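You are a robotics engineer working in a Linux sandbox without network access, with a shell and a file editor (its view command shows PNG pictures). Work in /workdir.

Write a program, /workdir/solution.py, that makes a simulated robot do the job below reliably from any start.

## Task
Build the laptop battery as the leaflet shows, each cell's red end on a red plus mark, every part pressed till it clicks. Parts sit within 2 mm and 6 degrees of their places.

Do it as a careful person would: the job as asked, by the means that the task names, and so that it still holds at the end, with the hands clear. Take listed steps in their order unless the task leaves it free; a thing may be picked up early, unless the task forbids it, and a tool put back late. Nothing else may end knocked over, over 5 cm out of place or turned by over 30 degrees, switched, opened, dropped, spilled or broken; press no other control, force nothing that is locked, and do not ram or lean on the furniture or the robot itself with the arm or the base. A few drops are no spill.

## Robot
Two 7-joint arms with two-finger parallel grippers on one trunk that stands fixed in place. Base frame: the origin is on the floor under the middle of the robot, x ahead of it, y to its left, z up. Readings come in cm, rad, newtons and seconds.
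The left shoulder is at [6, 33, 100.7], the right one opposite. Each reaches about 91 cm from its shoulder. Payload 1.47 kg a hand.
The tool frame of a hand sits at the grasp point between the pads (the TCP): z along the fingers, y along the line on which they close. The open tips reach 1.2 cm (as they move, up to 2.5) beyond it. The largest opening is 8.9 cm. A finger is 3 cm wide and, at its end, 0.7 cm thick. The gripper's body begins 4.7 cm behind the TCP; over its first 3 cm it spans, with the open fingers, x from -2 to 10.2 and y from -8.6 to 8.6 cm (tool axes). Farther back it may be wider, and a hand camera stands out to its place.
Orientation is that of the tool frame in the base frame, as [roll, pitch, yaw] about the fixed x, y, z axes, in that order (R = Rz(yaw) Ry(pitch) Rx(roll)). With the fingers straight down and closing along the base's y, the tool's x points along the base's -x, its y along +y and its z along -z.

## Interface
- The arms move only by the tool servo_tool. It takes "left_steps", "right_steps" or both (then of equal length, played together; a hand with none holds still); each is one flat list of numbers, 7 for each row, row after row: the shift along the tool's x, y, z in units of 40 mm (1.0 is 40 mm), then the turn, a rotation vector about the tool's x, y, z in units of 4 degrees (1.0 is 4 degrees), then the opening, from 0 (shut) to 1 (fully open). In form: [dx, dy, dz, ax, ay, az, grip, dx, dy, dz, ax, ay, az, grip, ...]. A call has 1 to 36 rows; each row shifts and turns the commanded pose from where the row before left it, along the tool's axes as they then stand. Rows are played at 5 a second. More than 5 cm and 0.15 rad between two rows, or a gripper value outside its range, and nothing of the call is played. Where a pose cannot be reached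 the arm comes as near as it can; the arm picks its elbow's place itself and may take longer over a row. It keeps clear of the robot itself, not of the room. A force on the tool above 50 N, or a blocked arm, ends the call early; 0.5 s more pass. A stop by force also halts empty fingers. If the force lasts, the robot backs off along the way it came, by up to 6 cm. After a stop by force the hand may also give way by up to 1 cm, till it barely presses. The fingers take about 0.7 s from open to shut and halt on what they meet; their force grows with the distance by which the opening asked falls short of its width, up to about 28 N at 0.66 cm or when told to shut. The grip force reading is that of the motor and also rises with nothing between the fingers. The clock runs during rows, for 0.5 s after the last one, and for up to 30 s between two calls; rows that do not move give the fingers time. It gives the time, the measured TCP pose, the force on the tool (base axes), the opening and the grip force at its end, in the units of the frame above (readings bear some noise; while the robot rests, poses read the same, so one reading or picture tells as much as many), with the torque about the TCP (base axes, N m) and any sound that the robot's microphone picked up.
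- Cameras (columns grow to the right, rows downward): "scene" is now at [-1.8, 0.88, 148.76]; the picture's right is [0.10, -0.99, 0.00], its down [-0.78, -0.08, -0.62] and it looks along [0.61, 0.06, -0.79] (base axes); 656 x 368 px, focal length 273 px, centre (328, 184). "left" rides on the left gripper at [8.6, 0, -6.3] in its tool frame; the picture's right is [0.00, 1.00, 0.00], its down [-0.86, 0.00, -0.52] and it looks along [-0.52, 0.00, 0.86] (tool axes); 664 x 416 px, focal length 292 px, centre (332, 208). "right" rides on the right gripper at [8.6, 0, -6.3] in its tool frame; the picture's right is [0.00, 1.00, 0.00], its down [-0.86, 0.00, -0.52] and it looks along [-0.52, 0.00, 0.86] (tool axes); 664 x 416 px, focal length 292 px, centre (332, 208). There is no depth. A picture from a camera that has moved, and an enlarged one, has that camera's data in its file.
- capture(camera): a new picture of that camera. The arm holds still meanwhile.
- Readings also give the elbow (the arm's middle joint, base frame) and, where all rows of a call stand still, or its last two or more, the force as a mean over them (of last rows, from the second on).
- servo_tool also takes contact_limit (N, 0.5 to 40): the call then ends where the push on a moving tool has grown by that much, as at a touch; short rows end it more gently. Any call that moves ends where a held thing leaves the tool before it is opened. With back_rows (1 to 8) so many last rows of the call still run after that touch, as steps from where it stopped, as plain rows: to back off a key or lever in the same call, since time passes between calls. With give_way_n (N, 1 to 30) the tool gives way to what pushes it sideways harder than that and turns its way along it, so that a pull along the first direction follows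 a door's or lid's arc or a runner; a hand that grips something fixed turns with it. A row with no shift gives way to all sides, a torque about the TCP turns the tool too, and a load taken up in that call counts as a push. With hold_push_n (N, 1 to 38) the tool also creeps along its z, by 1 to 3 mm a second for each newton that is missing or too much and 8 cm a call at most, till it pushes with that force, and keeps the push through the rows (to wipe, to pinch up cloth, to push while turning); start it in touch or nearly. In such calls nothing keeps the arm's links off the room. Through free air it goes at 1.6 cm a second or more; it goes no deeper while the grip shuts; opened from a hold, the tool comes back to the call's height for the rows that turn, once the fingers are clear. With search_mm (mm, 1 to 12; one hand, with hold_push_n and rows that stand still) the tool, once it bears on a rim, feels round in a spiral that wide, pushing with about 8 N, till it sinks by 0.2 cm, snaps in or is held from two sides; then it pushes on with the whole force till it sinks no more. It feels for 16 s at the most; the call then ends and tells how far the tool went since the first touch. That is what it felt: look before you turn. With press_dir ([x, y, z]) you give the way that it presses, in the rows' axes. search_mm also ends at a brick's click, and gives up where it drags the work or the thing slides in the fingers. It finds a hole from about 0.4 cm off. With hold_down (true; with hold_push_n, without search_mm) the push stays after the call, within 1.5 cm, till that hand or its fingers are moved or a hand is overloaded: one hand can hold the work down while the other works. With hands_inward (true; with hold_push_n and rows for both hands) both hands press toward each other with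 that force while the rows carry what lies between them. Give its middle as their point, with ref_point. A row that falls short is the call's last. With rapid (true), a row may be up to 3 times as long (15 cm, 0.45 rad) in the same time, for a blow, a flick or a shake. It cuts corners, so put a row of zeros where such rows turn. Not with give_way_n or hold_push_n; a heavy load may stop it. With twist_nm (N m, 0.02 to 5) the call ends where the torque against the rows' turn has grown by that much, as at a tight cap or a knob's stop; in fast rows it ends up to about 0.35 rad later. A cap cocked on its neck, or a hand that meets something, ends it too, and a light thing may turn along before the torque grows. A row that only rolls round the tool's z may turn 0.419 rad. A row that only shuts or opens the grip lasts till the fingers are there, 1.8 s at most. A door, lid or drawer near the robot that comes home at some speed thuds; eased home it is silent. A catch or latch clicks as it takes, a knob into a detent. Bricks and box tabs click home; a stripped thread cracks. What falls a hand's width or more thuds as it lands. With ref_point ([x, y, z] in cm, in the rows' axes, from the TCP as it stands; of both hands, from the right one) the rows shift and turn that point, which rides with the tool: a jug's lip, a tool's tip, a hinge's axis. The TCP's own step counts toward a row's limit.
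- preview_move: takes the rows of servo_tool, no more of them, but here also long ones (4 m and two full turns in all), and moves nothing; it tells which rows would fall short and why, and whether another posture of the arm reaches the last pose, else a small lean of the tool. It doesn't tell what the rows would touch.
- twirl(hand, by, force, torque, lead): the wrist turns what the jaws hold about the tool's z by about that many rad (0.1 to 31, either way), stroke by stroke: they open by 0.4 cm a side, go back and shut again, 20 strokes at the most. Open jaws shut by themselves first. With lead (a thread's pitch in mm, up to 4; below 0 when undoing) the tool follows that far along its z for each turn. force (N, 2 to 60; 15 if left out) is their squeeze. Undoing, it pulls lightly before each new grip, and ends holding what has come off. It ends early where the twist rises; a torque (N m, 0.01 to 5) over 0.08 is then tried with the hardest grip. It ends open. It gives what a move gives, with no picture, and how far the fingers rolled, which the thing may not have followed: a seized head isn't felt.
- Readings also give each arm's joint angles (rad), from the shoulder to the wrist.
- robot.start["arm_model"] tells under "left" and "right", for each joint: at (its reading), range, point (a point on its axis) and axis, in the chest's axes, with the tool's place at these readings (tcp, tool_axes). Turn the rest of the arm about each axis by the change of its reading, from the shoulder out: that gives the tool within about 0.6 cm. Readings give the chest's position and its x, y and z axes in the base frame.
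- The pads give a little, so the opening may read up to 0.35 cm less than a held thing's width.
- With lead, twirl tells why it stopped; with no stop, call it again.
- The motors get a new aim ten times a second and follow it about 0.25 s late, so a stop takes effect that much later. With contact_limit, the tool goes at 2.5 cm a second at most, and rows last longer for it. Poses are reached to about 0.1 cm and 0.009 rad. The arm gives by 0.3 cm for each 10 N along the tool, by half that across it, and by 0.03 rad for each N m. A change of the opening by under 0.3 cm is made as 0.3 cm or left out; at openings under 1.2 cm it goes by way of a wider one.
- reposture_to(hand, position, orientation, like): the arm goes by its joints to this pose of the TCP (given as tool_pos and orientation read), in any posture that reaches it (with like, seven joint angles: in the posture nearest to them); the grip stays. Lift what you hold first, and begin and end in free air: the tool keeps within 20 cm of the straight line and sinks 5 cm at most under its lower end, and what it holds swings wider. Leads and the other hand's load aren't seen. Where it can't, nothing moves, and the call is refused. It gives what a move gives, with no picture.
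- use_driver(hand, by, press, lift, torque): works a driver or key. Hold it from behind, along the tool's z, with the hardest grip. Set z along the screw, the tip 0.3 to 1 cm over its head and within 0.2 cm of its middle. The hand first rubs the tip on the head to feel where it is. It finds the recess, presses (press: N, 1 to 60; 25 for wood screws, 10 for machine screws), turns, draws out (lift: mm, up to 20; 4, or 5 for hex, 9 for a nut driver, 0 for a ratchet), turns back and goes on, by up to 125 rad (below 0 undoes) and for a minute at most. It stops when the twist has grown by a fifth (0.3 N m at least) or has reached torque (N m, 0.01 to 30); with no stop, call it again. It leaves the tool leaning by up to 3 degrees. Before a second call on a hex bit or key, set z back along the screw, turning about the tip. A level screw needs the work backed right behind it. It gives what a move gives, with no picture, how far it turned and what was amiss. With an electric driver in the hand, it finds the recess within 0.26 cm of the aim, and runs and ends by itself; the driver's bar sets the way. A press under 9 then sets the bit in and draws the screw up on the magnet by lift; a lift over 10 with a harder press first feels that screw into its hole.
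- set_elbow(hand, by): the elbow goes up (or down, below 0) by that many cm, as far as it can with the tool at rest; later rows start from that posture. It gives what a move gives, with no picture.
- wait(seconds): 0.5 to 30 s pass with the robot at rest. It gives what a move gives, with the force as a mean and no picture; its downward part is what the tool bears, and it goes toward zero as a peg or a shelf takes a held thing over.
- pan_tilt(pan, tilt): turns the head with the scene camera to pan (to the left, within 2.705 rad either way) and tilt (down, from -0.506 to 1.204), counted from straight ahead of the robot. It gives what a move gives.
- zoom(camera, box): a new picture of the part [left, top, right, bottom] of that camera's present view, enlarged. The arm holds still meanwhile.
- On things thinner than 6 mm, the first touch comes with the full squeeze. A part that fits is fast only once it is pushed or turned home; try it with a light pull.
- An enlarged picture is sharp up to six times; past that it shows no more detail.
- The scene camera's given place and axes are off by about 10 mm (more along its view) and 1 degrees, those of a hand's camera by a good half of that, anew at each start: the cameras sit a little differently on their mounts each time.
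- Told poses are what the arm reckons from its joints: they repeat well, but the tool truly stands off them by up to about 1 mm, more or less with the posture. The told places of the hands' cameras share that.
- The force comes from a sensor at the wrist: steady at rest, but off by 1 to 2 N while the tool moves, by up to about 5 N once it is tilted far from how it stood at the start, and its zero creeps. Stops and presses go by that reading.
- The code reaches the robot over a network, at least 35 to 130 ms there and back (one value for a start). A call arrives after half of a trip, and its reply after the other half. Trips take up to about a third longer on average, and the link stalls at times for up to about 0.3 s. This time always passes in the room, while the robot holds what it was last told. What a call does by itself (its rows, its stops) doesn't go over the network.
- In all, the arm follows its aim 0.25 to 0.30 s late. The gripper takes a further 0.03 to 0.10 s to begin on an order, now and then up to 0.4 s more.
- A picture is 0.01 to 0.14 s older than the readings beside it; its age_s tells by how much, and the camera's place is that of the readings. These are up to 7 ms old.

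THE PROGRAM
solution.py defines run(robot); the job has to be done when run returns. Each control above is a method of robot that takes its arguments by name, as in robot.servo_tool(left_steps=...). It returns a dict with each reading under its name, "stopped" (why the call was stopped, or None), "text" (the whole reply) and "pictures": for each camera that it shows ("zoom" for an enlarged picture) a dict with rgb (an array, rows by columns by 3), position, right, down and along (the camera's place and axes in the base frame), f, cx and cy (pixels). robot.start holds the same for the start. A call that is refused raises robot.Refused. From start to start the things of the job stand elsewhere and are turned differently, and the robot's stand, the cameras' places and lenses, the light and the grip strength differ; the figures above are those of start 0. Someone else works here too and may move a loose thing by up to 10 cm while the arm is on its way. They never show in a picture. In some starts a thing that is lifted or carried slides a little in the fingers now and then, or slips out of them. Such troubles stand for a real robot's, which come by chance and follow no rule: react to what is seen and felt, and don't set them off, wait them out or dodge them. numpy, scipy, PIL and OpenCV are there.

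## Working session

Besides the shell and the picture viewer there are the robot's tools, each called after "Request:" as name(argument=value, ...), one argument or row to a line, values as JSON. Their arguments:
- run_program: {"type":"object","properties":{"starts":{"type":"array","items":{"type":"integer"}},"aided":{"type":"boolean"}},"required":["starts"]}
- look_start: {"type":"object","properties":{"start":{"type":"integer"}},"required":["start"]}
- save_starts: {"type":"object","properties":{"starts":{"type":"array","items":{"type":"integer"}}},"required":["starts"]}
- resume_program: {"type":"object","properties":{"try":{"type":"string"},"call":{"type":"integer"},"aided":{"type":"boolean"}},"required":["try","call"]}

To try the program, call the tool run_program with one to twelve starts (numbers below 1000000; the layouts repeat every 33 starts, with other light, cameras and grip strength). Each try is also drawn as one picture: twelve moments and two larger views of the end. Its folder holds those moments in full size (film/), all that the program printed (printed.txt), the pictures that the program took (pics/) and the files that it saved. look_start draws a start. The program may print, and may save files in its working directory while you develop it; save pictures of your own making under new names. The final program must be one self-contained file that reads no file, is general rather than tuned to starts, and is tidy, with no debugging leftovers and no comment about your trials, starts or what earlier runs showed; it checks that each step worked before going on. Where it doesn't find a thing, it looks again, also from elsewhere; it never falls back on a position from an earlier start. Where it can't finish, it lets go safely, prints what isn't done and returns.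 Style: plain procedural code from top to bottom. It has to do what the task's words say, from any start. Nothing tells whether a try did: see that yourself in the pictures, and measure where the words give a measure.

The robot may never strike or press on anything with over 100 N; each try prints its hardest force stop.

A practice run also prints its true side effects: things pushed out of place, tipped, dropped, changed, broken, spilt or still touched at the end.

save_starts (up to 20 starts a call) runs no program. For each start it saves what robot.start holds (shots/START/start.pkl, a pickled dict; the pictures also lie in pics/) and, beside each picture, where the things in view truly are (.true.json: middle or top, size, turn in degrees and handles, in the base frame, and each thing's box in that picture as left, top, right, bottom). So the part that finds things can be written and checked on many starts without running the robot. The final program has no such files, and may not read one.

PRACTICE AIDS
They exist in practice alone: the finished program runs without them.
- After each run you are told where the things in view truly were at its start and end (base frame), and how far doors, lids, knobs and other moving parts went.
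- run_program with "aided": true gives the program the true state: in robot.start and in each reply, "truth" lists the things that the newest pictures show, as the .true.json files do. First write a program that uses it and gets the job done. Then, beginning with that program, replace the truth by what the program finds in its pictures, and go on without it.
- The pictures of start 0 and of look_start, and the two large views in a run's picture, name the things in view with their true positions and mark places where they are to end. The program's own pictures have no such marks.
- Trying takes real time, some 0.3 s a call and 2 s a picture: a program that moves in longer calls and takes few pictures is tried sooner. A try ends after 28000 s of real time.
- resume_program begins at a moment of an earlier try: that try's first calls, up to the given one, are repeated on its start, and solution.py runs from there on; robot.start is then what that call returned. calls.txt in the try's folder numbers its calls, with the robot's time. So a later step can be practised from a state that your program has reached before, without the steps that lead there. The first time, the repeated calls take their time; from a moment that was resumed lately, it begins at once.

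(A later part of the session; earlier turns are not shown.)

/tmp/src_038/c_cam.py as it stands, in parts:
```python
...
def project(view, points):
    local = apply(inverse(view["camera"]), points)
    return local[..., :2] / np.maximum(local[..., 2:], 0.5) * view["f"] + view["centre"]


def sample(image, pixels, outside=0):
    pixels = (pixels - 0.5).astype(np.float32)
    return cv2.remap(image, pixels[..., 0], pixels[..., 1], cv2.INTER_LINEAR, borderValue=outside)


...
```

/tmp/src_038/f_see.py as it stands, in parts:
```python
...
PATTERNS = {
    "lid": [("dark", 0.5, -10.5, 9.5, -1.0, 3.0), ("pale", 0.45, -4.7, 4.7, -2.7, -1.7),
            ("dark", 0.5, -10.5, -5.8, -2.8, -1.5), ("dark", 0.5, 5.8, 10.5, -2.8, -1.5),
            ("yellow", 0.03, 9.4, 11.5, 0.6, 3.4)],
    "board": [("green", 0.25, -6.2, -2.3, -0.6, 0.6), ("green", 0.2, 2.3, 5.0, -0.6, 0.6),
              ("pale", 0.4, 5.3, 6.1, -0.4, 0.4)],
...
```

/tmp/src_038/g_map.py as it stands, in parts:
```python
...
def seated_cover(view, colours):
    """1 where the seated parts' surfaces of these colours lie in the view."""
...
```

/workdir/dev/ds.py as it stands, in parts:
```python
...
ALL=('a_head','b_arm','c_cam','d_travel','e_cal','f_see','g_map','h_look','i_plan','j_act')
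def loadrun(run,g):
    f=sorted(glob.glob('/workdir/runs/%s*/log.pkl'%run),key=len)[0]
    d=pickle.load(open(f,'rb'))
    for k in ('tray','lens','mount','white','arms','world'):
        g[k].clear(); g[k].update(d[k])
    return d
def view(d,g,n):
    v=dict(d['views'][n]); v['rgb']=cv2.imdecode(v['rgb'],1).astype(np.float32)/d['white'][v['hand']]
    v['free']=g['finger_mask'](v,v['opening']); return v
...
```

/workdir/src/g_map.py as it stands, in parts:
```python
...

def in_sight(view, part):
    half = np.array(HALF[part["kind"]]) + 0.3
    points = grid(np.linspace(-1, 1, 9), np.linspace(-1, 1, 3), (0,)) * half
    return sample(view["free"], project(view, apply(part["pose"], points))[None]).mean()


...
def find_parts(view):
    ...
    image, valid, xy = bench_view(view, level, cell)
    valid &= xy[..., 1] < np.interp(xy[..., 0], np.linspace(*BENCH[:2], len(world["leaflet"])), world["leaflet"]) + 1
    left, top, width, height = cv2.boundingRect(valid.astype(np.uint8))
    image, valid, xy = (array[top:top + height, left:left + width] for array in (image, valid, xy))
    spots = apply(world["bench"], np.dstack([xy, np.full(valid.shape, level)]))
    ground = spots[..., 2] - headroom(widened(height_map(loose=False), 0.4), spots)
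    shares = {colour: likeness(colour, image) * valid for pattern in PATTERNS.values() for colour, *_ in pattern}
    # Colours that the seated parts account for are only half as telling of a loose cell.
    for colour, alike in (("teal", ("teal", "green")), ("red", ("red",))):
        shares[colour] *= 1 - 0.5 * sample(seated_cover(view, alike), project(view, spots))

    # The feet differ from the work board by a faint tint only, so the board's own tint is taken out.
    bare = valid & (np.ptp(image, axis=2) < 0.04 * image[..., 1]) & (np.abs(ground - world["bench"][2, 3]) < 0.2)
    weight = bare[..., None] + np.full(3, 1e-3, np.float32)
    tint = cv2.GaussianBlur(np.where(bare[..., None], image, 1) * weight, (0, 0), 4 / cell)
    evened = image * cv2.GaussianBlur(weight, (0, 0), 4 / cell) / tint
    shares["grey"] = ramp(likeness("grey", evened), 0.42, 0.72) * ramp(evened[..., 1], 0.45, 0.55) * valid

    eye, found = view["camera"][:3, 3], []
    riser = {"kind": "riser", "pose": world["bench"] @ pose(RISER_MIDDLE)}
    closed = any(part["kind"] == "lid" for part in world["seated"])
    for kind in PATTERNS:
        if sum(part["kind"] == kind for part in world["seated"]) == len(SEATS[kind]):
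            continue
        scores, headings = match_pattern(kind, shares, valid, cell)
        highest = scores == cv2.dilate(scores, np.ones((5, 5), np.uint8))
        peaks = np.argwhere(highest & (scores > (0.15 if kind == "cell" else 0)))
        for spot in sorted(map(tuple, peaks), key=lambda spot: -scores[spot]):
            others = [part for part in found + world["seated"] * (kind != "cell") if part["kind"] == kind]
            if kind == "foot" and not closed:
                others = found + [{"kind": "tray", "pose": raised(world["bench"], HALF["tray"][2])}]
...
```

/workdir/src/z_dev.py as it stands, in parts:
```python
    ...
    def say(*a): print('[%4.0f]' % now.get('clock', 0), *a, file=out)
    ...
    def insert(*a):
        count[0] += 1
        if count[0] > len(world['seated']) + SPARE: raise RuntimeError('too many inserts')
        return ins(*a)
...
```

```bash
cd /workdir && cat /tmp/t10.py; echo ------; cat /tmp/t11.py; echo ------; cat /tmp/t2.py; echo -----; cat dev/ds.py; cat /tmp/ed.py; ls runs | tail -30
```

```text
import sys,time; sys.path.insert(0,'/workdir/dev')
from ds import *
g=build(*ALL); d=loadrun(sys.argv[1],g); globals().update(g); kind='cell'
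import pickle
world['seated']=world['seated'][:int(sys.argv[2])]
mp=g['match_pattern']; S={}
def w(k,shares,valid,cell):
    r=mp(k,shares,valid,cell)
    if k==kind: S['s']=r[0]
    return r
g['match_pattern']=w
for n in map(int,sys.argv[3:]):
    v=view(d,g,n)
    T=[t for t in v['truth'] or [] if t['name'].split()[-1]==kind]
    loc=lambda p: np.round(apply(inverse(world['bench']),p),1).tolist()
    T=[(loc(t['centre']),round(t['yaw']-heading(world['bench'][:3,0]))%180) for t in T if min(np.linalg.norm(t['centre']-p['pose'][:3,3]) for p in world['seated'])>0.4]
    f=g['find_parts'](v); s=S['s']
    pk=np.sort(s[(s>0)&(s==cv2.dilate(s,np.ones((5,5),np.uint8)))])[::-1]
    print(n,v['by'],'T',T,'\n    F',[(loc(p['pose'][:3,3]),round(heading(p['pose'][:3,0])-heading(world['bench'][:3,0]))%360) for p in f if p['kind']==kind],np.round(pk,2)[:8])
------
import sys,time; sys.path.insert(0,'/workdir/dev')
from ds import *
for name,top,vs in (('029_start42',13,(14,15,16)),('029_start46',13,(14,15,16)),('029_start48',13,(14,15,16)),('029_start49',13,(14,15,16)),('024_start39',11,(12,11,8)),('024_start34',12,(13,14)),('024_start35',12,(13,14))):
    g=build(*ALL); d=loadrun(name,g); globals().update(g)
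    import pickle,glob
    world.update(pickle.load(open(sorted(glob.glob('/workdir/runs/%s*/snap0.pkl'%name))[0],'rb'))['world'])
    world['missed']=[]; world['laid']=[]
    P=[p for p in find_parts(view(d,g,top)) if p['kind']=='board']
    p=P[0] if P else {'pose':d['views'][vs[-1]]['guess']}
    t=time.time(); f,s=locate('board',p['pose'],[view(d,g,n) for n in vs]); t=time.time()-t
    T=[t for t in d['views'][vs[-1]]['truth'] if t['name'].split()[-1]=='board' and 'work' not in t['name']]
    part={'kind':'board','pose':f}; rest=[p for p in world['loose'] if p['kind']!='board']; world['loose']=rest+[part]
    print(name,len(P),np.round((inverse(world['bench'])@f)[:3],2).tolist(),round(s,2),'%.1fs'%t,'ERR',np.round(f[:3,3]-T[0]['centre'],2))
    t=time.time(); r=plan_grasp(part,SEATS['board'][0])
    if r is None: print('NONE'); continue
    hand,tool,opening,width,held=r
    print('  ',hand,'w %.2f o %.2f'%(width,opening),'lean %.0f'%angle(-tool[:3,2],(0,0,1)),'tip',np.round(apply(inverse(world['bench'])@tool,(0,0,tip_reach(width))),2),'in part',np.round(apply(inverse(held),(0,0,tip_reach(width))),2),np.round(resting_leans('board',held,width)[:3],1).tolist(),len(seating_poses('board',tray[hand],held,0.3)),'%.1fs'%(time.time()-t))
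    world['loose']=rest
    for tl in resting_places(hand,'board',held,width):
        print('    place',np.round((inverse(world['bench'])@tl@held)[:3,3],1),'lean %.0f'%angle(-tl[:3,2],(0,0,1)),'up',np.round((tl@held)[2,:3],2),'j',np.round(posture(hand,tl),2)); break
------
import sys,time; sys.path.insert(0,'/workdir/dev')
from ds import *
g=build(*ALL); d=loadrun(sys.argv[1],g); globals().update(g); kind=sys.argv[2]
print([p['kind'] for p in world['seated']])
fp=g['fit_part']
def w(k,guess,views,slack,reach=0.6,swell=0.001):
    r=fp(k,guess,views,slack,reach,swell)
    if k==kind: print('     guess',np.round(guess[:3,3],1),'%.0f'%heading(guess[:3,0]),'->',np.round(r[0][:3,3],1),'tilt %.0f'%angle(r[0][:3,2],(0,0,1)),'%.2f'%r[1])
    return r
g['fit_part']=w
for n in map(int,sys.argv[3:]):
    v=view(d,g,n)
    T=[t for t in v['truth'] or [] if t['name'].split()[-1]==kind and 'work' not in t['name']]
    print(n,v['by'],[(t['centre'],t['yaw'],t['tilt']) for t in T])
    f=g['find_parts'](v)
    print('  ',[(np.round(p['pose'][:3,3],1).tolist()) for p in f if p['kind']==kind])
-----
import pickle, numpy as np, glob, sys, cv2
sys.path.insert(0,'/workdir/dev')
def build(*names):
    g={}
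    src=''.join(open('/workdir/src/%s.py'%n).read() for n in names)
    exec(compile(src,'sol','exec'),g)
    return g
def load(run,g):
    d=pickle.load(open('/workdir/runs/%s/log.pkl'%run,'rb'))
    for k in ('tray','lens','mount','white','arms'):
        g[k].clear(); g[k].update(d[k])
    for v in d['log']:
        v['raw']=v['rgb']; v['rgb']=v['rgb'].astype(np.float32)/d['white'][v['hand']]
    return d
def u8(img,gain=190,gamma=1.0):
    return np.clip((np.maximum(img,0)**gamma)*gain,0,255).astype(np.uint8)
def save(name,img):
    cv2.imwrite('/workdir/pics/'+name,img[...,::-1])
RUNS=['009_start5']+['010_start%d'%s for s in (0,2,6,7,8,13,17)]
def draw(g,v,kind,P,col=(255,0,255),im=None):
    if im is None: im=u8(v['rgb']).copy()
    for c,p in g['SURFACES'][kind]:
        px=g['project'](v,g['apply'](P,p))-0.5
        cv2.polylines(im,[np.round(cv2.convexHull(px.astype(np.float32))*16).astype(np.int32)],True,col,1,cv2.LINE_AA,4)
    return im
def pairs(d):
    L=d['log']
    for a,b in zip(L,L[1:]):
        if isinstance(a['tag'],tuple) and a['tag'][0]=='top' and isinstance(b['tag'],tuple) and b['tag'][0]=='pre':
            t=a['tag'][1]; yield t['name'].split()[-1],t,a,b
ALL=('a_head','b_arm','c_cam','d_travel','e_cal','f_see','g_map','h_look','i_plan','j_act')
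def loadrun(run,g):
    f=sorted(glob.glob('/workdir/runs/%s*/log.pkl'%run),key=len)[0]
    d=pickle.load(open(f,'rb'))
    for k in ('tray','lens','mount','white','arms','world'):
        g[k].clear(); g[k].update(d[k])
    return d
def view(d,g,n):
    v=dict(d['views'][n]); v['rgb']=cv2.imdecode(v['rgb'],1).astype(np.float32)/d['white'][v['hand']]
    v['free']=g['finger_mask'](v,v['opening']); return v
def sheet(ims,cols,name='m.png',scale=1):
    ims=[cv2.resize(i,(int(664*scale),int(416*scale)),interpolation=cv2.INTER_AREA) for i in ims]
    while len(ims)%cols: ims.append(ims[0]*0)
    save(name,np.vstack([np.hstack(ims[i:i+cols]) for i in range(0,len(ims),cols)]))
def sub(f,a,b):
    s=open('/workdir/src/'+f).read(); assert s.count(a)==1,(f,a,s.count(a)); open('/workdir/src/'+f,'w').write(s.replace(a,b))
def func(f,name,new):
    import re
    s=open('/workdir/src/'+f).read()
    m=re.search(r'^def %s\(.*?(?=^def |^# ---|\Z)'%name,s,re.S|re.M); assert m,(f,name)
    tail='\n\n\n' if new and m.end()<len(s) else '\n' if new else ''
    open('/workdir/src/'+f,'w').write(s[:m.start()]+new.strip('\n')+tail+s[m.end():])
029_start44
029_start45
029_start46
029_start47
029_start48
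029_start49
029_start50
029_start51
029_start52
030_start42
031_start46
032_start48
033_start46
034_start45
035_start46
036_start46
037_start50
038_start43
039_start66
039_start67
039_start68
039_start69
039_start70
039_start71
039_start72
039_start73
039_start74
039_start75
039_start76
039_start77
```

```bash
cd /workdir && tail -60 runs/039_start69/say.txt; echo; grep -n "" runs/039_start75/say.txt | sed -n '/step 5/,$p' | head -50
```

```text
[1215]  plan right w1.8 gap0.6 lean0 roll0 tip[-0.0, -0.0, -0.32]
[1230]  pick ok sh 0.87 shift [-0.01, 0.04, 0.0] open 1.79 None
[1241]   feel True over seat [-0.03, 0.01, 0.64] [-0.1, 0.0, -0.1]
[1244]  insert SET DOWN
[1257] examine left cell [51.7, 7.6, 75.7] v134 ERR [0.15, 0.13, -0.01] yaw -0 tilt 9/0 sh 0.79
[1257]  plan left w1.8 gap0.6 lean0 roll0 tip[0.0, -0.0, -0.32]
[1271]  pick ok sh 0.86 shift [-0.08, 0.0, 0.0] open 1.79 None
[1286]   feel True over seat [0.01, 0.02, 0.67] [-0.1, 0.0, -0.1]
[1290]  insert SET DOWN
[1302] examine left cell [47.5, 1.6, 75.8] v138 ERR [0.05, 0.11, 0.12] yaw -0 tilt 9/0 sh 0.84
[1302]  plan left w1.8 gap0.6 lean0 roll0 tip[-0.0, 0.0, -0.32]
[1320]  pick ok sh 0.83 shift [0.07, 0.07, -0.0] open 1.79 None
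[1329]   feel True over seat [0.07, -0.08, 0.81] [-0.1, 0.6, 0.0]
[1332]  insert SET DOWN
[1345] examine right cell [46.4, -7.7, 75.7] v142 ERR [-0.09, -0.04, 0.02] yaw -0 tilt 9/0 sh 0.85
[1345]  plan right w1.8 gap0.6 lean0 roll0 tip[0.0, -0.0, -0.32]
[1359]  pick ok sh 0.88 shift [-0.01, 0.01, -0.0] open 1.79 None
[1369]   feel True over seat [0.03, 0.02, 0.65] [-0.2, -0.2, -0.1]
[1372]  insert SET DOWN
[1388] examine left cell [47.5, 6.1, 75.8] v146 ERR [0.04, 0.15, 0.06] yaw 0 tilt 9/0 sh 0.84
[1388]  plan left w1.8 gap0.6 lean0 roll0 tip[-0.0, -0.0, -0.32]
[1399]  pick FAILED sh 0.00 shift [0.0, 0.0, 0.0] open 2.96 None
[1403] examine left cell [47.5, 6.1, 75.8] v148 FAILED sh 0.93
[1425] SURVEY False fo li ce ce fo 
[1438] examine left cell [56.0, 9.6, 75.6] v155 ERR [0.07, 0.09, -0.06] yaw 0 tilt 118/0 sh 0.82
[1438]  plan left w6.5 gap0.6 lean0 roll0 tip[-0.0, -0.0, -0.36]
[1454]  pick ok sh 0.84 shift [-0.03, 0.05, 0.01] open 6.47 None
[1468]   feel True over seat [-0.0, -0.03, 0.6] [0.2, 0.2, 0.0]
[1472]  insert SET DOWN
[1483] examine right cell [46.5, -13.6, 75.7] v159 ERR [-0.07, -0.07, -0.0] yaw -0 tilt 117/0 sh 0.84
[1483]  plan right w1.8 gap0.6 lean0 roll0 tip[0.0, 0.0, -0.32]
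[1498]  pick ok sh 0.87 shift [-0.03, 0.0, -0.0] open 1.79 None
[1511]   feel True over seat [0.01, 0.01, 0.69] [-0.7, -0.1, -0.5]
[1514]  insert SET DOWN
[1530] examine left cell [48.5, 10.7, 75.7] v163 ERR [0.01, 0.06, 0.04] yaw 0 tilt 117/0 sh 0.85
[1530]  plan left w1.8 gap0.6 lean0 roll0 tip[-0.0, -0.0, -0.32]
[1548]  pick ok sh 0.86 shift [0.04, 0.05, -0.0] open 1.79 None
[1556]   feel True over seat [0.02, -0.02, 0.74] [0.1, 0.3, 0.2]
[1560]  insert SET DOWN
[1572] examine left cell [46.5, 15.0, 75.8] v167 ERR [0.09, 0.12, 0.07] yaw -0 tilt 117/0 sh 0.84
[1572]  plan left w1.8 gap0.6 lean0 roll0 tip[-0.0, -0.0, -0.32]
[1591]  pick ok sh 0.85 shift [0.04, 0.04, -0.0] open 1.79 None
[1602]   feel True over seat [0.0, -0.05, 0.76] [0.3, 0.0, -0.3]
[1605]  insert SET DOWN
[1619] examine right cell [47.4, -3.2, 75.8] v171 ERR [-0.03, -0.08, 0.09] yaw -0 tilt 117/0 sh 0.84
[1619]  plan right w1.8 gap0.6 lean0 roll0 tip[-0.0, -0.0, -0.32]
[1634]  pick ok sh 0.86 shift [0.02, 0.03, -0.0] open 1.79 None
[1649]   feel True over seat [0.02, 0.01, 0.76] [-0.7, -0.3, -0.6]
[1652]  insert SET DOWN
[1662] examine right cell [49.4, -10.5, 75.7] v175 ERR [-0.06, 0.02, -0.02] yaw -0 tilt 117/0 sh 0.86
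[1662]  plan right w1.8 gap0.6 lean0 roll0 tip[0.0, 0.0, -0.32]
[1676]  pick ok sh 0.87 shift [-0.01, 0.0, 0.0] open 1.79 None
[1688]   feel True over seat [-0.02, -0.0, 0.68] [-0.7, 0.3, -0.2]
[1690]  insert SET DOWN
[1702] examine left cell [51.6, 7.6, 75.6] v179 ERR [0.09, 0.09, -0.06] yaw 0 tilt 117/0 sh 0.81
[1702]  plan left w1.8 gap0.6 lean0 roll0 tip[-0.0, -0.0, -0.32]
[1717]  pick ok sh 0.85 shift [-0.01, 0.01, 0.01] open 1.79 None
[1733]   feel True over seat [0.03, -0.02, 0.63] [0.3, 0.2, -0.4]
[1736]  insert SET DOWN
[1739] real 2763 s, cpu 261 {'reposture_to': [229.0, 765.0], 'servo_tool': [665.0, 1432.0], 'capture': [77.0, 89.0], 'zoom': [118.0, 132.0]}

105:[ 990] == step 5 cell call 628
106:[1008] examine left cell [43.5, 3.1, 75.6] v99 ERR [-0.03, 0.18, -0.05] yaw 0 tilt 135/0 sh 0.84
107:[1008]  plan left w1.8 gap0.6 lean0 roll0 tip[-0.0, 0.0, -0.32]
108:[1027]  pick ok sh 0.87 shift [0.01, 0.08, -0.0] open 1.81 None
109:[1030]    TESTDROP 0.7 False [-2.2, -3.3, 3.9]
110:[1030]  insert AMISS
111:[1054] SURVEY False li ce fo li ce ce fo 
112:[1072] examine left cell [43.2, 3.1, 75.6] v107 ERR [-0.02, 0.13, -0.09] yaw 0 tilt 141/0 sh 0.85
113:[1072]  plan left w1.8 gap0.6 lean0 roll0 tip[-0.0, -0.0, -0.32]
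114:[1091]  pick ok sh 0.87 shift [0.03, 0.05, 0.0] open 1.84 None
115:[1099]   feel True over seat [0.02, 0.01, 0.54] [1.7, 0.4, 0.0]
116:[1102]  insert SET DOWN
117:[1116] examine left cell [43.5, 2.9, 75.6] v111 ERR [-0.0, 0.11, -0.07] yaw -0 tilt 137/0 sh 0.85
118:[1116]  plan left w1.8 gap0.6 lean0 roll0 tip[-0.0, 0.0, -0.32]
119:[1135]  pick ok sh 0.87 shift [0.02, 0.04, 0.0] open 1.81 None
120:[1145]   feel True over seat [0.04, 0.02, 0.62] [1.1, 0.4, 0.2]
121:[1148]  insert SET DOWN
122:[1161] examine left cell [37.6, 12.0, 75.6] v115 ERR [-0.01, 0.2, -0.12] yaw -0 tilt 135/0 sh 0.84
123:[1161]  plan left w1.8 gap0.6 lean0 roll0 tip[0.0, -0.0, -0.32]
124:[1180]  pick ok sh 0.87 shift [-0.01, 0.03, 0.0] open 1.81 None
125:[1188]   feel True over seat [0.01, 0.01, 0.52] [1.2, 0.8, 0.2]
126:[1192]  insert SET DOWN
127:[1205] examine left cell [37.6, 16.4, 75.6] v119 ERR [-0.01, 0.14, -0.1] yaw -0 tilt 135/0 sh 0.85
128:[1205]  plan left w1.8 gap0.6 lean0 roll0 tip[-0.0, 0.0, -0.32]
129:[1224]  pick ok sh 0.86 shift [0.01, 0.02, 0.0] open 1.81 None
130:[1233]   feel True over seat [0.03, 0.02, 0.61] [1.5, 0.6, 0.0]
131:[1236]  insert SET DOWN
132:[1249] examine left cell [36.6, 21.0, 75.6] v123 ERR [-0.04, 0.17, -0.09] yaw -0 tilt 135/0 sh 0.85
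133:[1249]  plan left w1.8 gap0.6 lean0 roll0 tip[0.0, -0.0, -0.32]
134:[1268]  pick ok sh 0.86 shift [0.01, -0.0, 0.0] open 1.81 None
135:[1281]   feel True over seat [-0.0, -0.04, 0.58] [1.1, 0.3, -0.1]
136:[1284]  insert SET DOWN
137:[1297] examine right cell [40.6, -6.3, 75.6] v127 ERR [0.05, 0.01, -0.07] yaw -0 tilt 135/0 sh 0.84
138:[1297]  plan right w1.8 gap0.6 lean0 roll0 tip[-0.0, -0.0, -0.32]
139:[1312]  pick ok sh 0.88 shift [-0.01, 0.04, 0.0] open 1.81 None
140:[1325]   feel True over seat [0.05, -0.01, 0.62] [0.0, -0.7, 0.1]
141:[1328]  insert SET DOWN
142:[1345] examine left cell [39.6, 6.1, 75.6] v131 ERR [-0.05, 0.14, -0.1] yaw -0 tilt 135/0 sh 0.86
143:[1345]  plan left w1.8 gap0.6 lean0 roll0 tip[-0.0, 0.0, -0.32]
144:[1360]  pick ok sh 0.73 shift [0.0, -0.05, 0.0] open 1.81 None
145:[1378]   feel True over seat [-0.01, 0.01, 0.61] [1.5, 0.6, 0.1]
146:[1381]  insert SET DOWN
147:[1397] examine right cell [36.5, -7.6, 75.6] v135 ERR [0.05, -0.08, -0.08] yaw -0 tilt 135/0 sh 0.82
148:[1397]  plan right w1.8 gap0.6 lean0 roll0 tip[-0.0, -0.0, -0.32]
149:[1412]  pick ok sh 0.87 shift [-0.05, 0.01, 0.0] open 1.81 None
150:[1435]   feel True over seat [0.03, 0.01, 0.63] [-0.4, -0.2, 0.0]
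151:[1438]  insert SET DOWN
152:[1447] examine right cell [40.5, -10.6, 75.6] v139 ERR [0.02, -0.08, -0.06] yaw -0 tilt 135/0 sh 0.84
153:[1447]  plan right w1.8 gap0.6 lean0 roll0 tip[-0.0, -0.0, -0.32]
154:[1462]  pick ok sh 0.87 shift [0.05, 0.03, -0.0] open 1.81 None
```

```bash
cd /workdir && grep -n "" runs/039_start69/say.txt | sed -n '/step 6/,$p' | head -32; python3 /tmp/t10.py 039_start69 6 99 100 101 102 103 104 105 106 107 108 109 110 2>&1 | tail -30
```

```text
105:[ 945] == step 6 cell call 629
106:[ 957] examine left cell [73.6, 23.7, 75.7] v98 ERR [0.05, 0.13, 0.0] yaw 0 tilt 9/0 sh 0.87
107:[ 957]  plan left w1.8 gap0.6 lean0 roll0 tip[0.0, -0.0, -0.32]
108:[ 972]  pick ok sh 0.85 shift [-0.04, 0.02, 0.0] open 1.79 None
109:[ 980]    repost glide True before 0.28 after 0.01
110:[ 985]    TESTDROP 0.93 True [-1.7, -0.6, 4.0]
111:[ 985]  insert AMISS
112:[1006] SURVEY False ce fo li ce fo 
113:[1013] examine right cell [61.6, -0.8, 76.8] v104 FAILED sh 0.09
114:[1037] SURVEY False fo li ce ce fo 
115:[1045] examine right cell [61.7, -0.8, 76.8] v109 FAILED sh 0.09
116:[1096] SURVEY True li ce ce fo fo 
117:[1109] examine left cell [74.6, 16.5, 75.7] v122 ERR [0.04, 0.16, 0.0] yaw 0 tilt 9/0 sh 0.87
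118:[1109]  plan left w1.8 gap0.6 lean0 roll0 tip[-0.0, -0.0, -0.32]
119:[1127]  pick ok sh 0.85 shift [0.03, -0.01, 0.0] open 1.79 None
120:[1140]    repost glide True before 0.29 after 0.00
121:[1149]    repost glide True before 0.28 after 0.01
122:[1155]   feel True over seat [0.02, -0.02, 0.7] [0.5, -0.1, -0.2]
123:[1158]  insert SET DOWN
124:[1172] examine right cell [47.4, -2.9, 75.7] v126 ERR [-0.04, -0.02, 0.02] yaw -0 tilt 9/0 sh 0.85
125:[1172]  plan right w1.8 gap0.6 lean0 roll0 tip[0.0, -0.0, -0.32]
126:[1187]  pick ok sh 0.87 shift [-0.02, 0.02, -0.0] open 1.79 None
127:[1202]   feel True over seat [0.03, 0.01, 0.72] [-0.4, -0.5, 0.3]
128:[1205]  insert SET DOWN
129:[1215] examine right cell [49.4, -10.5, 75.7] v130 ERR [-0.01, -0.03, -0.03] yaw -0 tilt 9/0 sh 0.85
130:[1215]  plan right w1.8 gap0.6 lean0 roll0 tip[-0.0, -0.0, -0.32]
131:[1230]  pick ok sh 0.87 shift [-0.01, 0.04, 0.0] open 1.79 None
132:[1241]   feel True over seat [-0.03, 0.01, 0.64] [-0.1, 0.0, -0.1]
133:[1244]  insert SET DOWN
134:[1257] examine left cell [51.7, 7.6, 75.7] v134 ERR [0.15, 0.13, -0.01] yaw -0 tilt 9/0 sh 0.79
135:[1257]  plan left w1.8 gap0.6 lean0 roll0 tip[0.0, -0.0, -0.32]
136:[1271]  pick ok sh 0.86 shift [-0.08, 0.0, 0.0] open 1.79 None
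99 survey/w T [([-19.3, 13.1, 0.9], 149), ([-2.2, 0.1, 2.0], 178)] 
    F [([-19.5, 13.2, 0.9], 330)] [0.44]
100 survey/w T [([-19.3, 13.1, 0.9], 149), ([-2.2, 0.1, 2.0], 178)] 
    F [([-2.3, 0.3, 2.0], 357)] [0.27]
101 survey/w T [([-19.3, 13.1, 0.9], 149), ([-2.2, 0.1, 2.0], 178)] 
    F [([-2.2, 0.0, 2.0], 358)] [0.28]
102 survey/w T [([-19.3, 13.1, 0.9], 149), ([-2.2, 0.1, 2.0], 178)] 
    F [([-2.2, 0.1, 2.0], 358)] [0.3]
103 examine/w T [([-19.3, 13.1, 0.9], 149), ([-2.2, 0.1, 2.0], 178)] 
    F [] []
104 survey/w T [([-19.3, 13.1, 0.9], 149), ([-2.2, 0.1, 2.0], 178)] 
    F [([-2.2, 0.0, 2.0], 358)] [0.27]
105 survey/w T [([-19.3, 13.1, 0.9], 149), ([-2.2, 0.1, 2.0], 178)] 
    F [([-2.2, 0.1, 2.0], 358)] [0.29]
106 survey/w T [([-19.3, 13.1, 0.9], 149), ([-2.2, 0.1, 2.0], 178)] 
    F [([-19.5, 13.2, 0.9], 330)] [0.44]
107 survey/w T [([-19.3, 13.1, 0.9], 149), ([-2.2, 0.1, 2.0], 178)] 
    F [([-2.2, 0.2, 2.0], 357)] [0.27]
108 examine/w T [([-19.3, 13.1, 0.9], 149), ([-2.2, 0.1, 2.0], 178)] 
    F [] []
109 survey/w T [([-19.3, 13.1, 0.9], 149), ([-2.2, 0.1, 2.0], 178)] 
    F [] []
110 survey/w T [([-19.3, 13.1, 0.9], 149), ([-2.2, 0.1, 2.0], 178)] 
    F [] []
```

```bash
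cd /workdir && cat > /tmp/t12.py <<'EOF'
import sys,time,pickle,glob,re; sys.path.insert(0,'/workdir/dev')
from ds import *
import ds
def variant(disc):
    g={}
    src=''.join(open('/workdir/src/%s.py'%n).read() for n in ALL)
    a='''    for colour, alike in (("teal", ("teal", "green")), ("red", ("red",))):
        shares[colour] *= 1 - 0.5 * sample(seated_cover(view, alike), project(view, spots))'''
    assert a in src
    src=src.replace(a,'''    for colour, alike, by in (("teal", ("teal",), 0.5), ("teal", ("green",), DISC[0]), ("red", ("red",), 0.5)):
        shares[colour] *= 1 - by * sample(seated_cover(view, alike), project(view, spots))''')
    src=src.replace('    for kind in PATTERNS:\n','    for kind in ("cell",):\n')
    g['DISC']=disc
    exec(compile(src,'sol','exec'),g); return g
D=[0]
g=variant(D)
for run in sys.argv[1:]:
    d=loadrun(run,g); W=g['world']; seated=list(W['seated'])
    steps=[(float(m[1]),int(m[2])) for m in re.finditer(r'\[ *(\d+)\] == step (\d+)',open(sorted(glob.glob('/workdir/runs/%s*/say.txt'%run),key=len)[0]).read())]
    tot={k:[0,0] for k in (0,0.25,0.5)}; nv=0
    for n,raw in enumerate(d['views']):
        if raw['by'] not in('survey/w','examine/w'): continue
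        k=max([s for t,s in steps if t<=raw['clock']],default=0)
        if not 2<=k<8: continue
        W['seated']=seated[:k]; v=view(d,g,n)
        if g['in_sight'](v,{'kind':'board','pose':seated[0]['pose']})<0.5: continue
        nv+=1
        T=[t['centre'] for t in v['truth'] or [] if t['name'].split()[-1]=='cell' and min(np.linalg.norm(t['centre']-p['pose'][:3,3]) for p in W['seated'])>0.4]
        for disc in tot:
            D[0]=disc
            F=[p['pose'][:3,3] for p in g['find_parts'](v)]
            loc=lambda p: g['apply'](g['inverse'](W['bench']),p)
            on=[f for f in F if abs(loc(f)[0])<13 and abs(loc(f)[1])<5]
            good=[f for f in on if any(np.linalg.norm((f-t)[:2])<1 for t in T)]
            tot[disc][0]+=len(good); tot[disc][1]+=len(on)-len(good)
            if len(on)>len(good): print('   FP',run,n,disc,k,np.round([loc(f) for f in on],1).tolist())
    print(run,nv,tot,flush=True)
EOF
timeout 550 python3 /tmp/t12.py 039_start69 039_start67 039_start68 039_start70 039_start71 039_start72 039_start73 039_start74 039_start76 039_start77 2>&1 | tail -60
```

```text
039_start69 54 {0: [34, 0], 0.25: [34, 0], 0.5: [28, 0]}
039_start67 134 {0: [101, 0], 0.25: [101, 0], 0.5: [84, 0]}
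039_start68 26 {0: [11, 0], 0.25: [11, 0], 0.5: [11, 0]}
039_start70 6 {0: [4, 0], 0.25: [4, 0], 0.5: [4, 0]}
   FP 039_start71 54 0 4 [[7.2, 0.2, 1.2]]
   FP 039_start71 54 0.25 4 [[7.2, -0.1, 1.2]]
   FP 039_start71 54 0.5 4 [[7.2, -0.1, 1.2]]
   FP 039_start71 94 0 6 [[5.4, 2.3, 3.1]]
   FP 039_start71 94 0.25 6 [[5.4, 2.3, 3.1]]
   FP 039_start71 94 0.5 6 [[5.4, 2.3, 3.1]]
039_start71 24 {0: [8, 2], 0.25: [7, 2], 0.5: [7, 2]}
   FP 039_start72 133 0 7 [[8.2, -2.0, 1.2]]
   FP 039_start72 133 0.25 7 [[8.2, -2.0, 1.2]]
   FP 039_start72 133 0.5 7 [[8.2, -2.0, 1.2]]
039_start72 36 {0: [5, 1], 0.25: [5, 1], 0.5: [5, 1]}
   FP 039_start73 65 0 4 [[12.8, 4.8, 0.9]]
   FP 039_start73 65 0.25 4 [[12.8, 4.8, 0.9]]
   FP 039_start73 65 0.5 4 [[12.8, 4.8, 0.9]]
039_start73 19 {0: [5, 1], 0.25: [5, 1], 0.5: [5, 1]}
   FP 039_start74 73 0 7 [[7.9, -2.5, 1.2]]
   FP 039_start74 73 0.25 7 [[7.9, -2.5, 1.2]]
   FP 039_start74 73 0.5 7 [[7.9, -2.5, 1.2]]
   FP 039_start74 74 0 7 [[8.0, -1.7, 1.2]]
   FP 039_start74 74 0.25 7 [[8.0, -1.7, 1.2]]
   FP 039_start74 74 0.5 7 [[8.0, -1.7, 1.2]]
039_start74 6 {0: [2, 2], 0.25: [2, 2], 0.5: [2, 2]}
039_start76 17 {0: [0, 0], 0.25: [0, 0], 0.5: [0, 0]}
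   FP 039_start77 84 0 6 [[7.7, -1.1, 1.2]]
   FP 039_start77 84 0.25 6 [[7.7, -1.1, 1.2]]
   FP 039_start77 84 0.5 6 [[7.7, -1.1, 1.2]]
   FP 039_start77 85 0 6 [[7.7, -0.7, 1.2]]
   FP 039_start77 85 0.25 6 [[7.7, -0.5, 1.2]]
   FP 039_start77 85 0.5 6 [[7.7, -0.5, 1.2]]
039_start77 22 {0: [7, 2], 0.25: [7, 2], 0.5: [7, 2]}
```

```bash
cd /workdir && sed -i "s#open(sorted(glob.glob('/workdir/runs/%s\*/say.txt'%run),key=len)\[0\])#open(sorted(glob.glob('/workdir/runs/%s*/say.txt'%run) or glob.glob('/workdir/runs/%s*/printed.txt'%run),key=len)[0])#" /tmp/t12.py && timeout 570 python3 /tmp/t12.py 029_start41 029_start43 029_start44 029_start45 029_start47 029_start50 029_start51 029_start52 2>&1 | grep -v "FP.* 0.25 " | tail -60
```

```text
   FP 029_start50 110 0.5 7 [[9.1, 1.3, 2.5]]
   FP 029_start50 113 0 7 [[9.1, 1.3, 2.5]]
   FP 029_start50 113 0.5 7 [[9.1, 1.3, 2.5]]
   FP 029_start50 124 0 7 [[6.3, 0.1, 1.2]]
   FP 029_start50 124 0.5 7 [[6.5, 0.1, 1.2]]
   FP 029_start50 125 0 7 [[5.8, -1.0, 1.2]]
   FP 029_start50 125 0.5 7 [[5.8, -1.0, 1.2]]
   FP 029_start50 131 0 7 [[9.1, 1.3, 2.5]]
   FP 029_start50 131 0.5 7 [[9.1, 1.3, 2.5]]
   FP 029_start50 142 0 7 [[6.3, 0.1, 1.2]]
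   FP 029_start50 142 0.5 7 [[6.5, 0.1, 1.2]]
   FP 029_start50 143 0 7 [[5.8, -1.0, 1.2]]
   FP 029_start50 143 0.5 7 [[5.8, -1.0, 1.2]]
   FP 029_start50 149 0 7 [[9.1, 1.3, 2.5]]
   FP 029_start50 149 0.5 7 [[9.1, 1.3, 2.5]]
   FP 029_start50 160 0 7 [[6.5, 0.1, 1.2]]
   FP 029_start50 160 0.5 7 [[6.5, 0.1, 1.2]]
   FP 029_start50 161 0 7 [[5.8, -1.0, 1.2]]
   FP 029_start50 161 0.5 7 [[5.8, -1.0, 1.2]]
   FP 029_start50 167 0 7 [[9.1, 1.3, 2.5]]
   FP 029_start50 167 0.5 7 [[9.1, 1.3, 2.5]]
   FP 029_start50 178 0 7 [[6.3, 0.1, 1.2]]
   FP 029_start50 178 0.5 7 [[6.8, -0.2, 1.2]]
   FP 029_start50 179 0 7 [[5.8, -1.0, 1.2]]
   FP 029_start50 179 0.5 7 [[5.8, -1.0, 1.2]]
   FP 029_start50 187 0 7 [[9.1, 1.3, 2.5]]
   FP 029_start50 187 0.5 7 [[9.1, 1.3, 2.5]]
   FP 029_start50 196 0 7 [[6.3, 0.1, 1.2]]
   FP 029_start50 196 0.5 7 [[6.5, 0.1, 1.2]]
   FP 029_start50 197 0 7 [[5.8, -1.0, 1.2]]
   FP 029_start50 197 0.5 7 [[5.8, -1.0, 1.2]]
   FP 029_start50 203 0 7 [[9.1, 1.3, 2.5]]
   FP 029_start50 203 0.5 7 [[9.1, 1.3, 2.5]]
   FP 029_start50 214 0 7 [[6.5, 0.1, 1.2]]
   FP 029_start50 214 0.5 7 [[6.5, 0.1, 1.2]]
   FP 029_start50 215 0 7 [[5.8, -1.0, 1.2]]
   FP 029_start50 215 0.5 7 [[5.8, -1.0, 1.2]]
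   FP 029_start50 221 0 7 [[9.1, 1.3, 2.5]]
   FP 029_start50 221 0.5 7 [[9.1, 1.3, 2.5]]
   FP 029_start50 232 0 7 [[6.5, 0.1, 1.2]]
   FP 029_start50 232 0.5 7 [[6.5, 0.1, 1.2]]
   FP 029_start50 233 0 7 [[5.8, -1.0, 1.2]]
   FP 029_start50 233 0.5 7 [[5.8, -1.0, 1.2]]
   FP 029_start50 239 0 7 [[9.1, 1.3, 2.5]]
   FP 029_start50 239 0.5 7 [[9.1, 1.3, 2.5]]
   FP 029_start50 248 0 7 [[6.3, 0.1, 1.2]]
   FP 029_start50 248 0.5 7 [[6.8, -0.2, 1.2]]
   FP 029_start50 249 0 7 [[5.8, -1.0, 1.2]]
   FP 029_start50 249 0.5 7 [[5.8, -1.0, 1.2]]
   FP 029_start50 255 0 7 [[9.1, 1.3, 2.5]]
   FP 029_start50 255 0.5 7 [[9.1, 1.3, 2.5]]
029_start50 155 {0: [62, 26], 0.25: [62, 26], 0.5: [62, 26]}
029_start51 17 {0: [5, 0], 0.25: [5, 0], 0.5: [5, 0]}
   FP 029_start52 62 0 5 [[-5.7, -1.7, 1.2]]
   FP 029_start52 62 0.5 5 [[-5.7, -1.7, 1.2]]
   FP 029_start52 63 0 5 [[-8.4, -2.1, 1.2]]
   FP 029_start52 63 0.5 5 [[-8.4, -2.1, 1.2]]
   FP 029_start52 64 0 5 [[-8.5, -1.9, 1.2]]
   FP 029_start52 64 0.5 5 [[-8.5, -1.9, 1.2]]
029_start52 17 {0: [9, 3], 0.25: [9, 3], 0.5: [9, 3]}
```

```bash
cd /workdir && grep -n "" runs/039_start76/say.txt | sed -n '/step 9/,$p' | cut -c1-170 | head -60; grep -n "" runs/039_start66/say.txt | cut -c1-170 | head -20
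```

```text
140:[1239] == step 9 foot call 808
141:[1255] examine left foot [47.8, 28.3, 75.3] v136 ERR [0.06, -0.08, -0.04] yaw 0 tilt 0/0 sh 0.92
142:[1255]  plan left w1.6 gap0.6 lean0 roll0 tip[0.0, -0.0, -0.1]
143:[1274]  pick ok sh 0.92 shift [0.0, 0.02, 0.0] open 1.56 None
144:[1286]    TESTDROP 1.0 True [-8.5, 0.0, 6.0]
145:[1294]    repost glide True before 0.26 after 0.00
146:[1303]    repost glide True before 0.25 after 0.01
147:[1304]  insert AMISS
148:[1320] SURVEY False fo fo 
149:[1336] examine left foot [61.5, 15.6, 78.0] v145 ERR [0.04, -0.04, -0.1] yaw -0 tilt 0/0 sh 0.84
150:[1351]   feel True over seat [0.05, -0.04, 0.2] [0.1, 0.0, 0.2]
151:[1361]   press clicked [[-3.0, 2.0, 18.0], [-4.0, 1.0, 19.0], [-4.0, 1.0, 20.0]]
152:[1375]  check v146 True [-0.04, -0.01, 0.1] [0.4, 0.3, 2.4] sh 0.86 ERR [0.04, -0.01, 0.01] yaw 0 tilt 0/0
153:[1375] == step 10 foot call 899
154:[1391] examine right foot [53.2, -20.1, 75.3] v151 ERR [0.06, 0.09, -0.04] yaw 0 tilt 0/0 sh 0.92
155:[1391]  plan right w1.6 gap0.6 lean0 roll0 tip[-0.0, -0.0, -0.1]
156:[1411]  pick ok sh 0.90 shift [0.0, -0.01, 0.0] open 1.52 None
157:[1422]    TESTDROP 0.93 True [10.0, -0.2, 6.1]
158:[1433]    repost glide True before 0.35 after 0.01
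159:[1440]  insert AMISS
160:[1457] SURVEY False fo 
161:[1463] examine right foot [62.9, -5.9, 75.3] v157 FAILED sh 0.64
162:[1481] SURVEY False fo 
163:[1488] examine right foot [62.8, -5.9, 75.3] v162 FAILED sh 0.59
164:[1523] SURVEY True fo 
165:[1530] examine right foot [63.3, -5.0, 75.3] v173 FAILED sh 0.66
166:[1549] SURVEY False fo 
167:[1556] examine right foot [62.9, -5.9, 75.3] v178 FAILED sh 0.60
168:[1593] SURVEY True fo 
169:[1609] examine right foot [61.3, -2.8, 78.1] v192 ERR [0.01, 0.06, -0.13] yaw 0 tilt 0/0 sh 0.88
170:[1609]  plan right w2.4 gap0.6 lean0 roll0 tip[0.0, 1.0, -0.11]
171:[1632]  pick ok sh 0.88 shift [-0.01, 0.01, 0.0] open 2.35 None
172:[1634]  held v193 [-0.06, 0.06, -0.03] [0.0, 0.1, -0.3] sh 0.71/0.72 ERR [0.11, 0.13, -0.15] yaw -0 tilt 4/0 off [0.01, 0.04, -0.08]
173:[1640]   feel True over seat [0.05, -0.0, 0.07] [0.3, 0.9, 1.5]
174:[1642]  insert in
175:[1655]   feel True over seat [0.05, 0.06, 0.24] [0.8, 1.2, 1.3]
176:[1665]   press clicked [[-3.0, -1.0, 16.0], [-3.0, -2.0, 17.0], [-4.0, -2.0, 18.0]]
177:[1677]  check v195 True [-0.03, 0.02, 0.04] [1.7, 0.0, 0.2] sh 0.88 ERR [0.06, 0.1, -0.08] yaw 0 tilt 0/2
178:[1681] real 2533 s, cpu 227 {'reposture_to': [245.0, 769.0], 'servo_tool': [668.0, 1230.0], 'capture': [94.0, 106.0], 'zoom': [117.0, 132.0]}
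1:[  84] prepared {'left': [61.56, 2.02, 74.77], 'right': [61.49, 2.02, 74.79]}
2:[ 104] SURVEY False ce ce ce bl fo li bo ce ce ce fo 
3:[ 104] == step 0 board call 75
4:[ 120] examine left board [52.1, 4.0, 75.9] v8 ERR [0.07, 0.04, -0.05] yaw -0 tilt 0/0 sh 0.67
5:[ 120]  plan left w1.6 gap0.6 lean0 roll0 tip[1.4, -0.0, -0.1]
6:[ 135]  pick ok sh 0.78 shift [0.0, 0.01, -0.0] open 1.61 None
7:[ 140]    TESTDROP 0.5 True [-0.0, -4.5, 3.7]
8:[ 140]  insert AMISS
9:[ 162] SURVEY False ce ce fo li ce ce bo ce ce bl fo fo 
10:[ 179] examine left board [57.2, 3.3, 75.2] v17 ERR [0.06, 0.04, -0.05] yaw 0 tilt 0/1 sh 0.59
11:[ 179]  plan NO PLAN
12:[ 199] examine left board [57.1, 3.3, 75.2] v21 ERR [0.04, 0.04, -0.03] yaw 0 tilt 0/2 sh 0.57
13:[ 199]  plan NO PLAN
14:[ 220] examine left board [57.2, 3.3, 75.1] v25 ERR [0.06, 0.05, -0.05] yaw 0 tilt 0/1 sh 0.58
15:[ 220]  plan NO PLAN
16:[ 241] examine left board [57.2, 3.4, 75.2] v29 ERR [0.06, 0.05, -0.04] yaw 0 tilt 0/1 sh 0.56
17:[ 241]  plan NO PLAN
18:[ 262] examine left board [57.2, 3.3, 75.2] v33 ERR [0.07, 0.02, -0.03] yaw 0 tilt 0/1 sh 0.56
19:[ 262]  plan NO PLAN
20:[ 284] examine left board [57.2, 3.3, 75.2] v37 ERR [0.06, 0.04, -0.02] yaw 0 tilt 0/1 sh 0.59
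```

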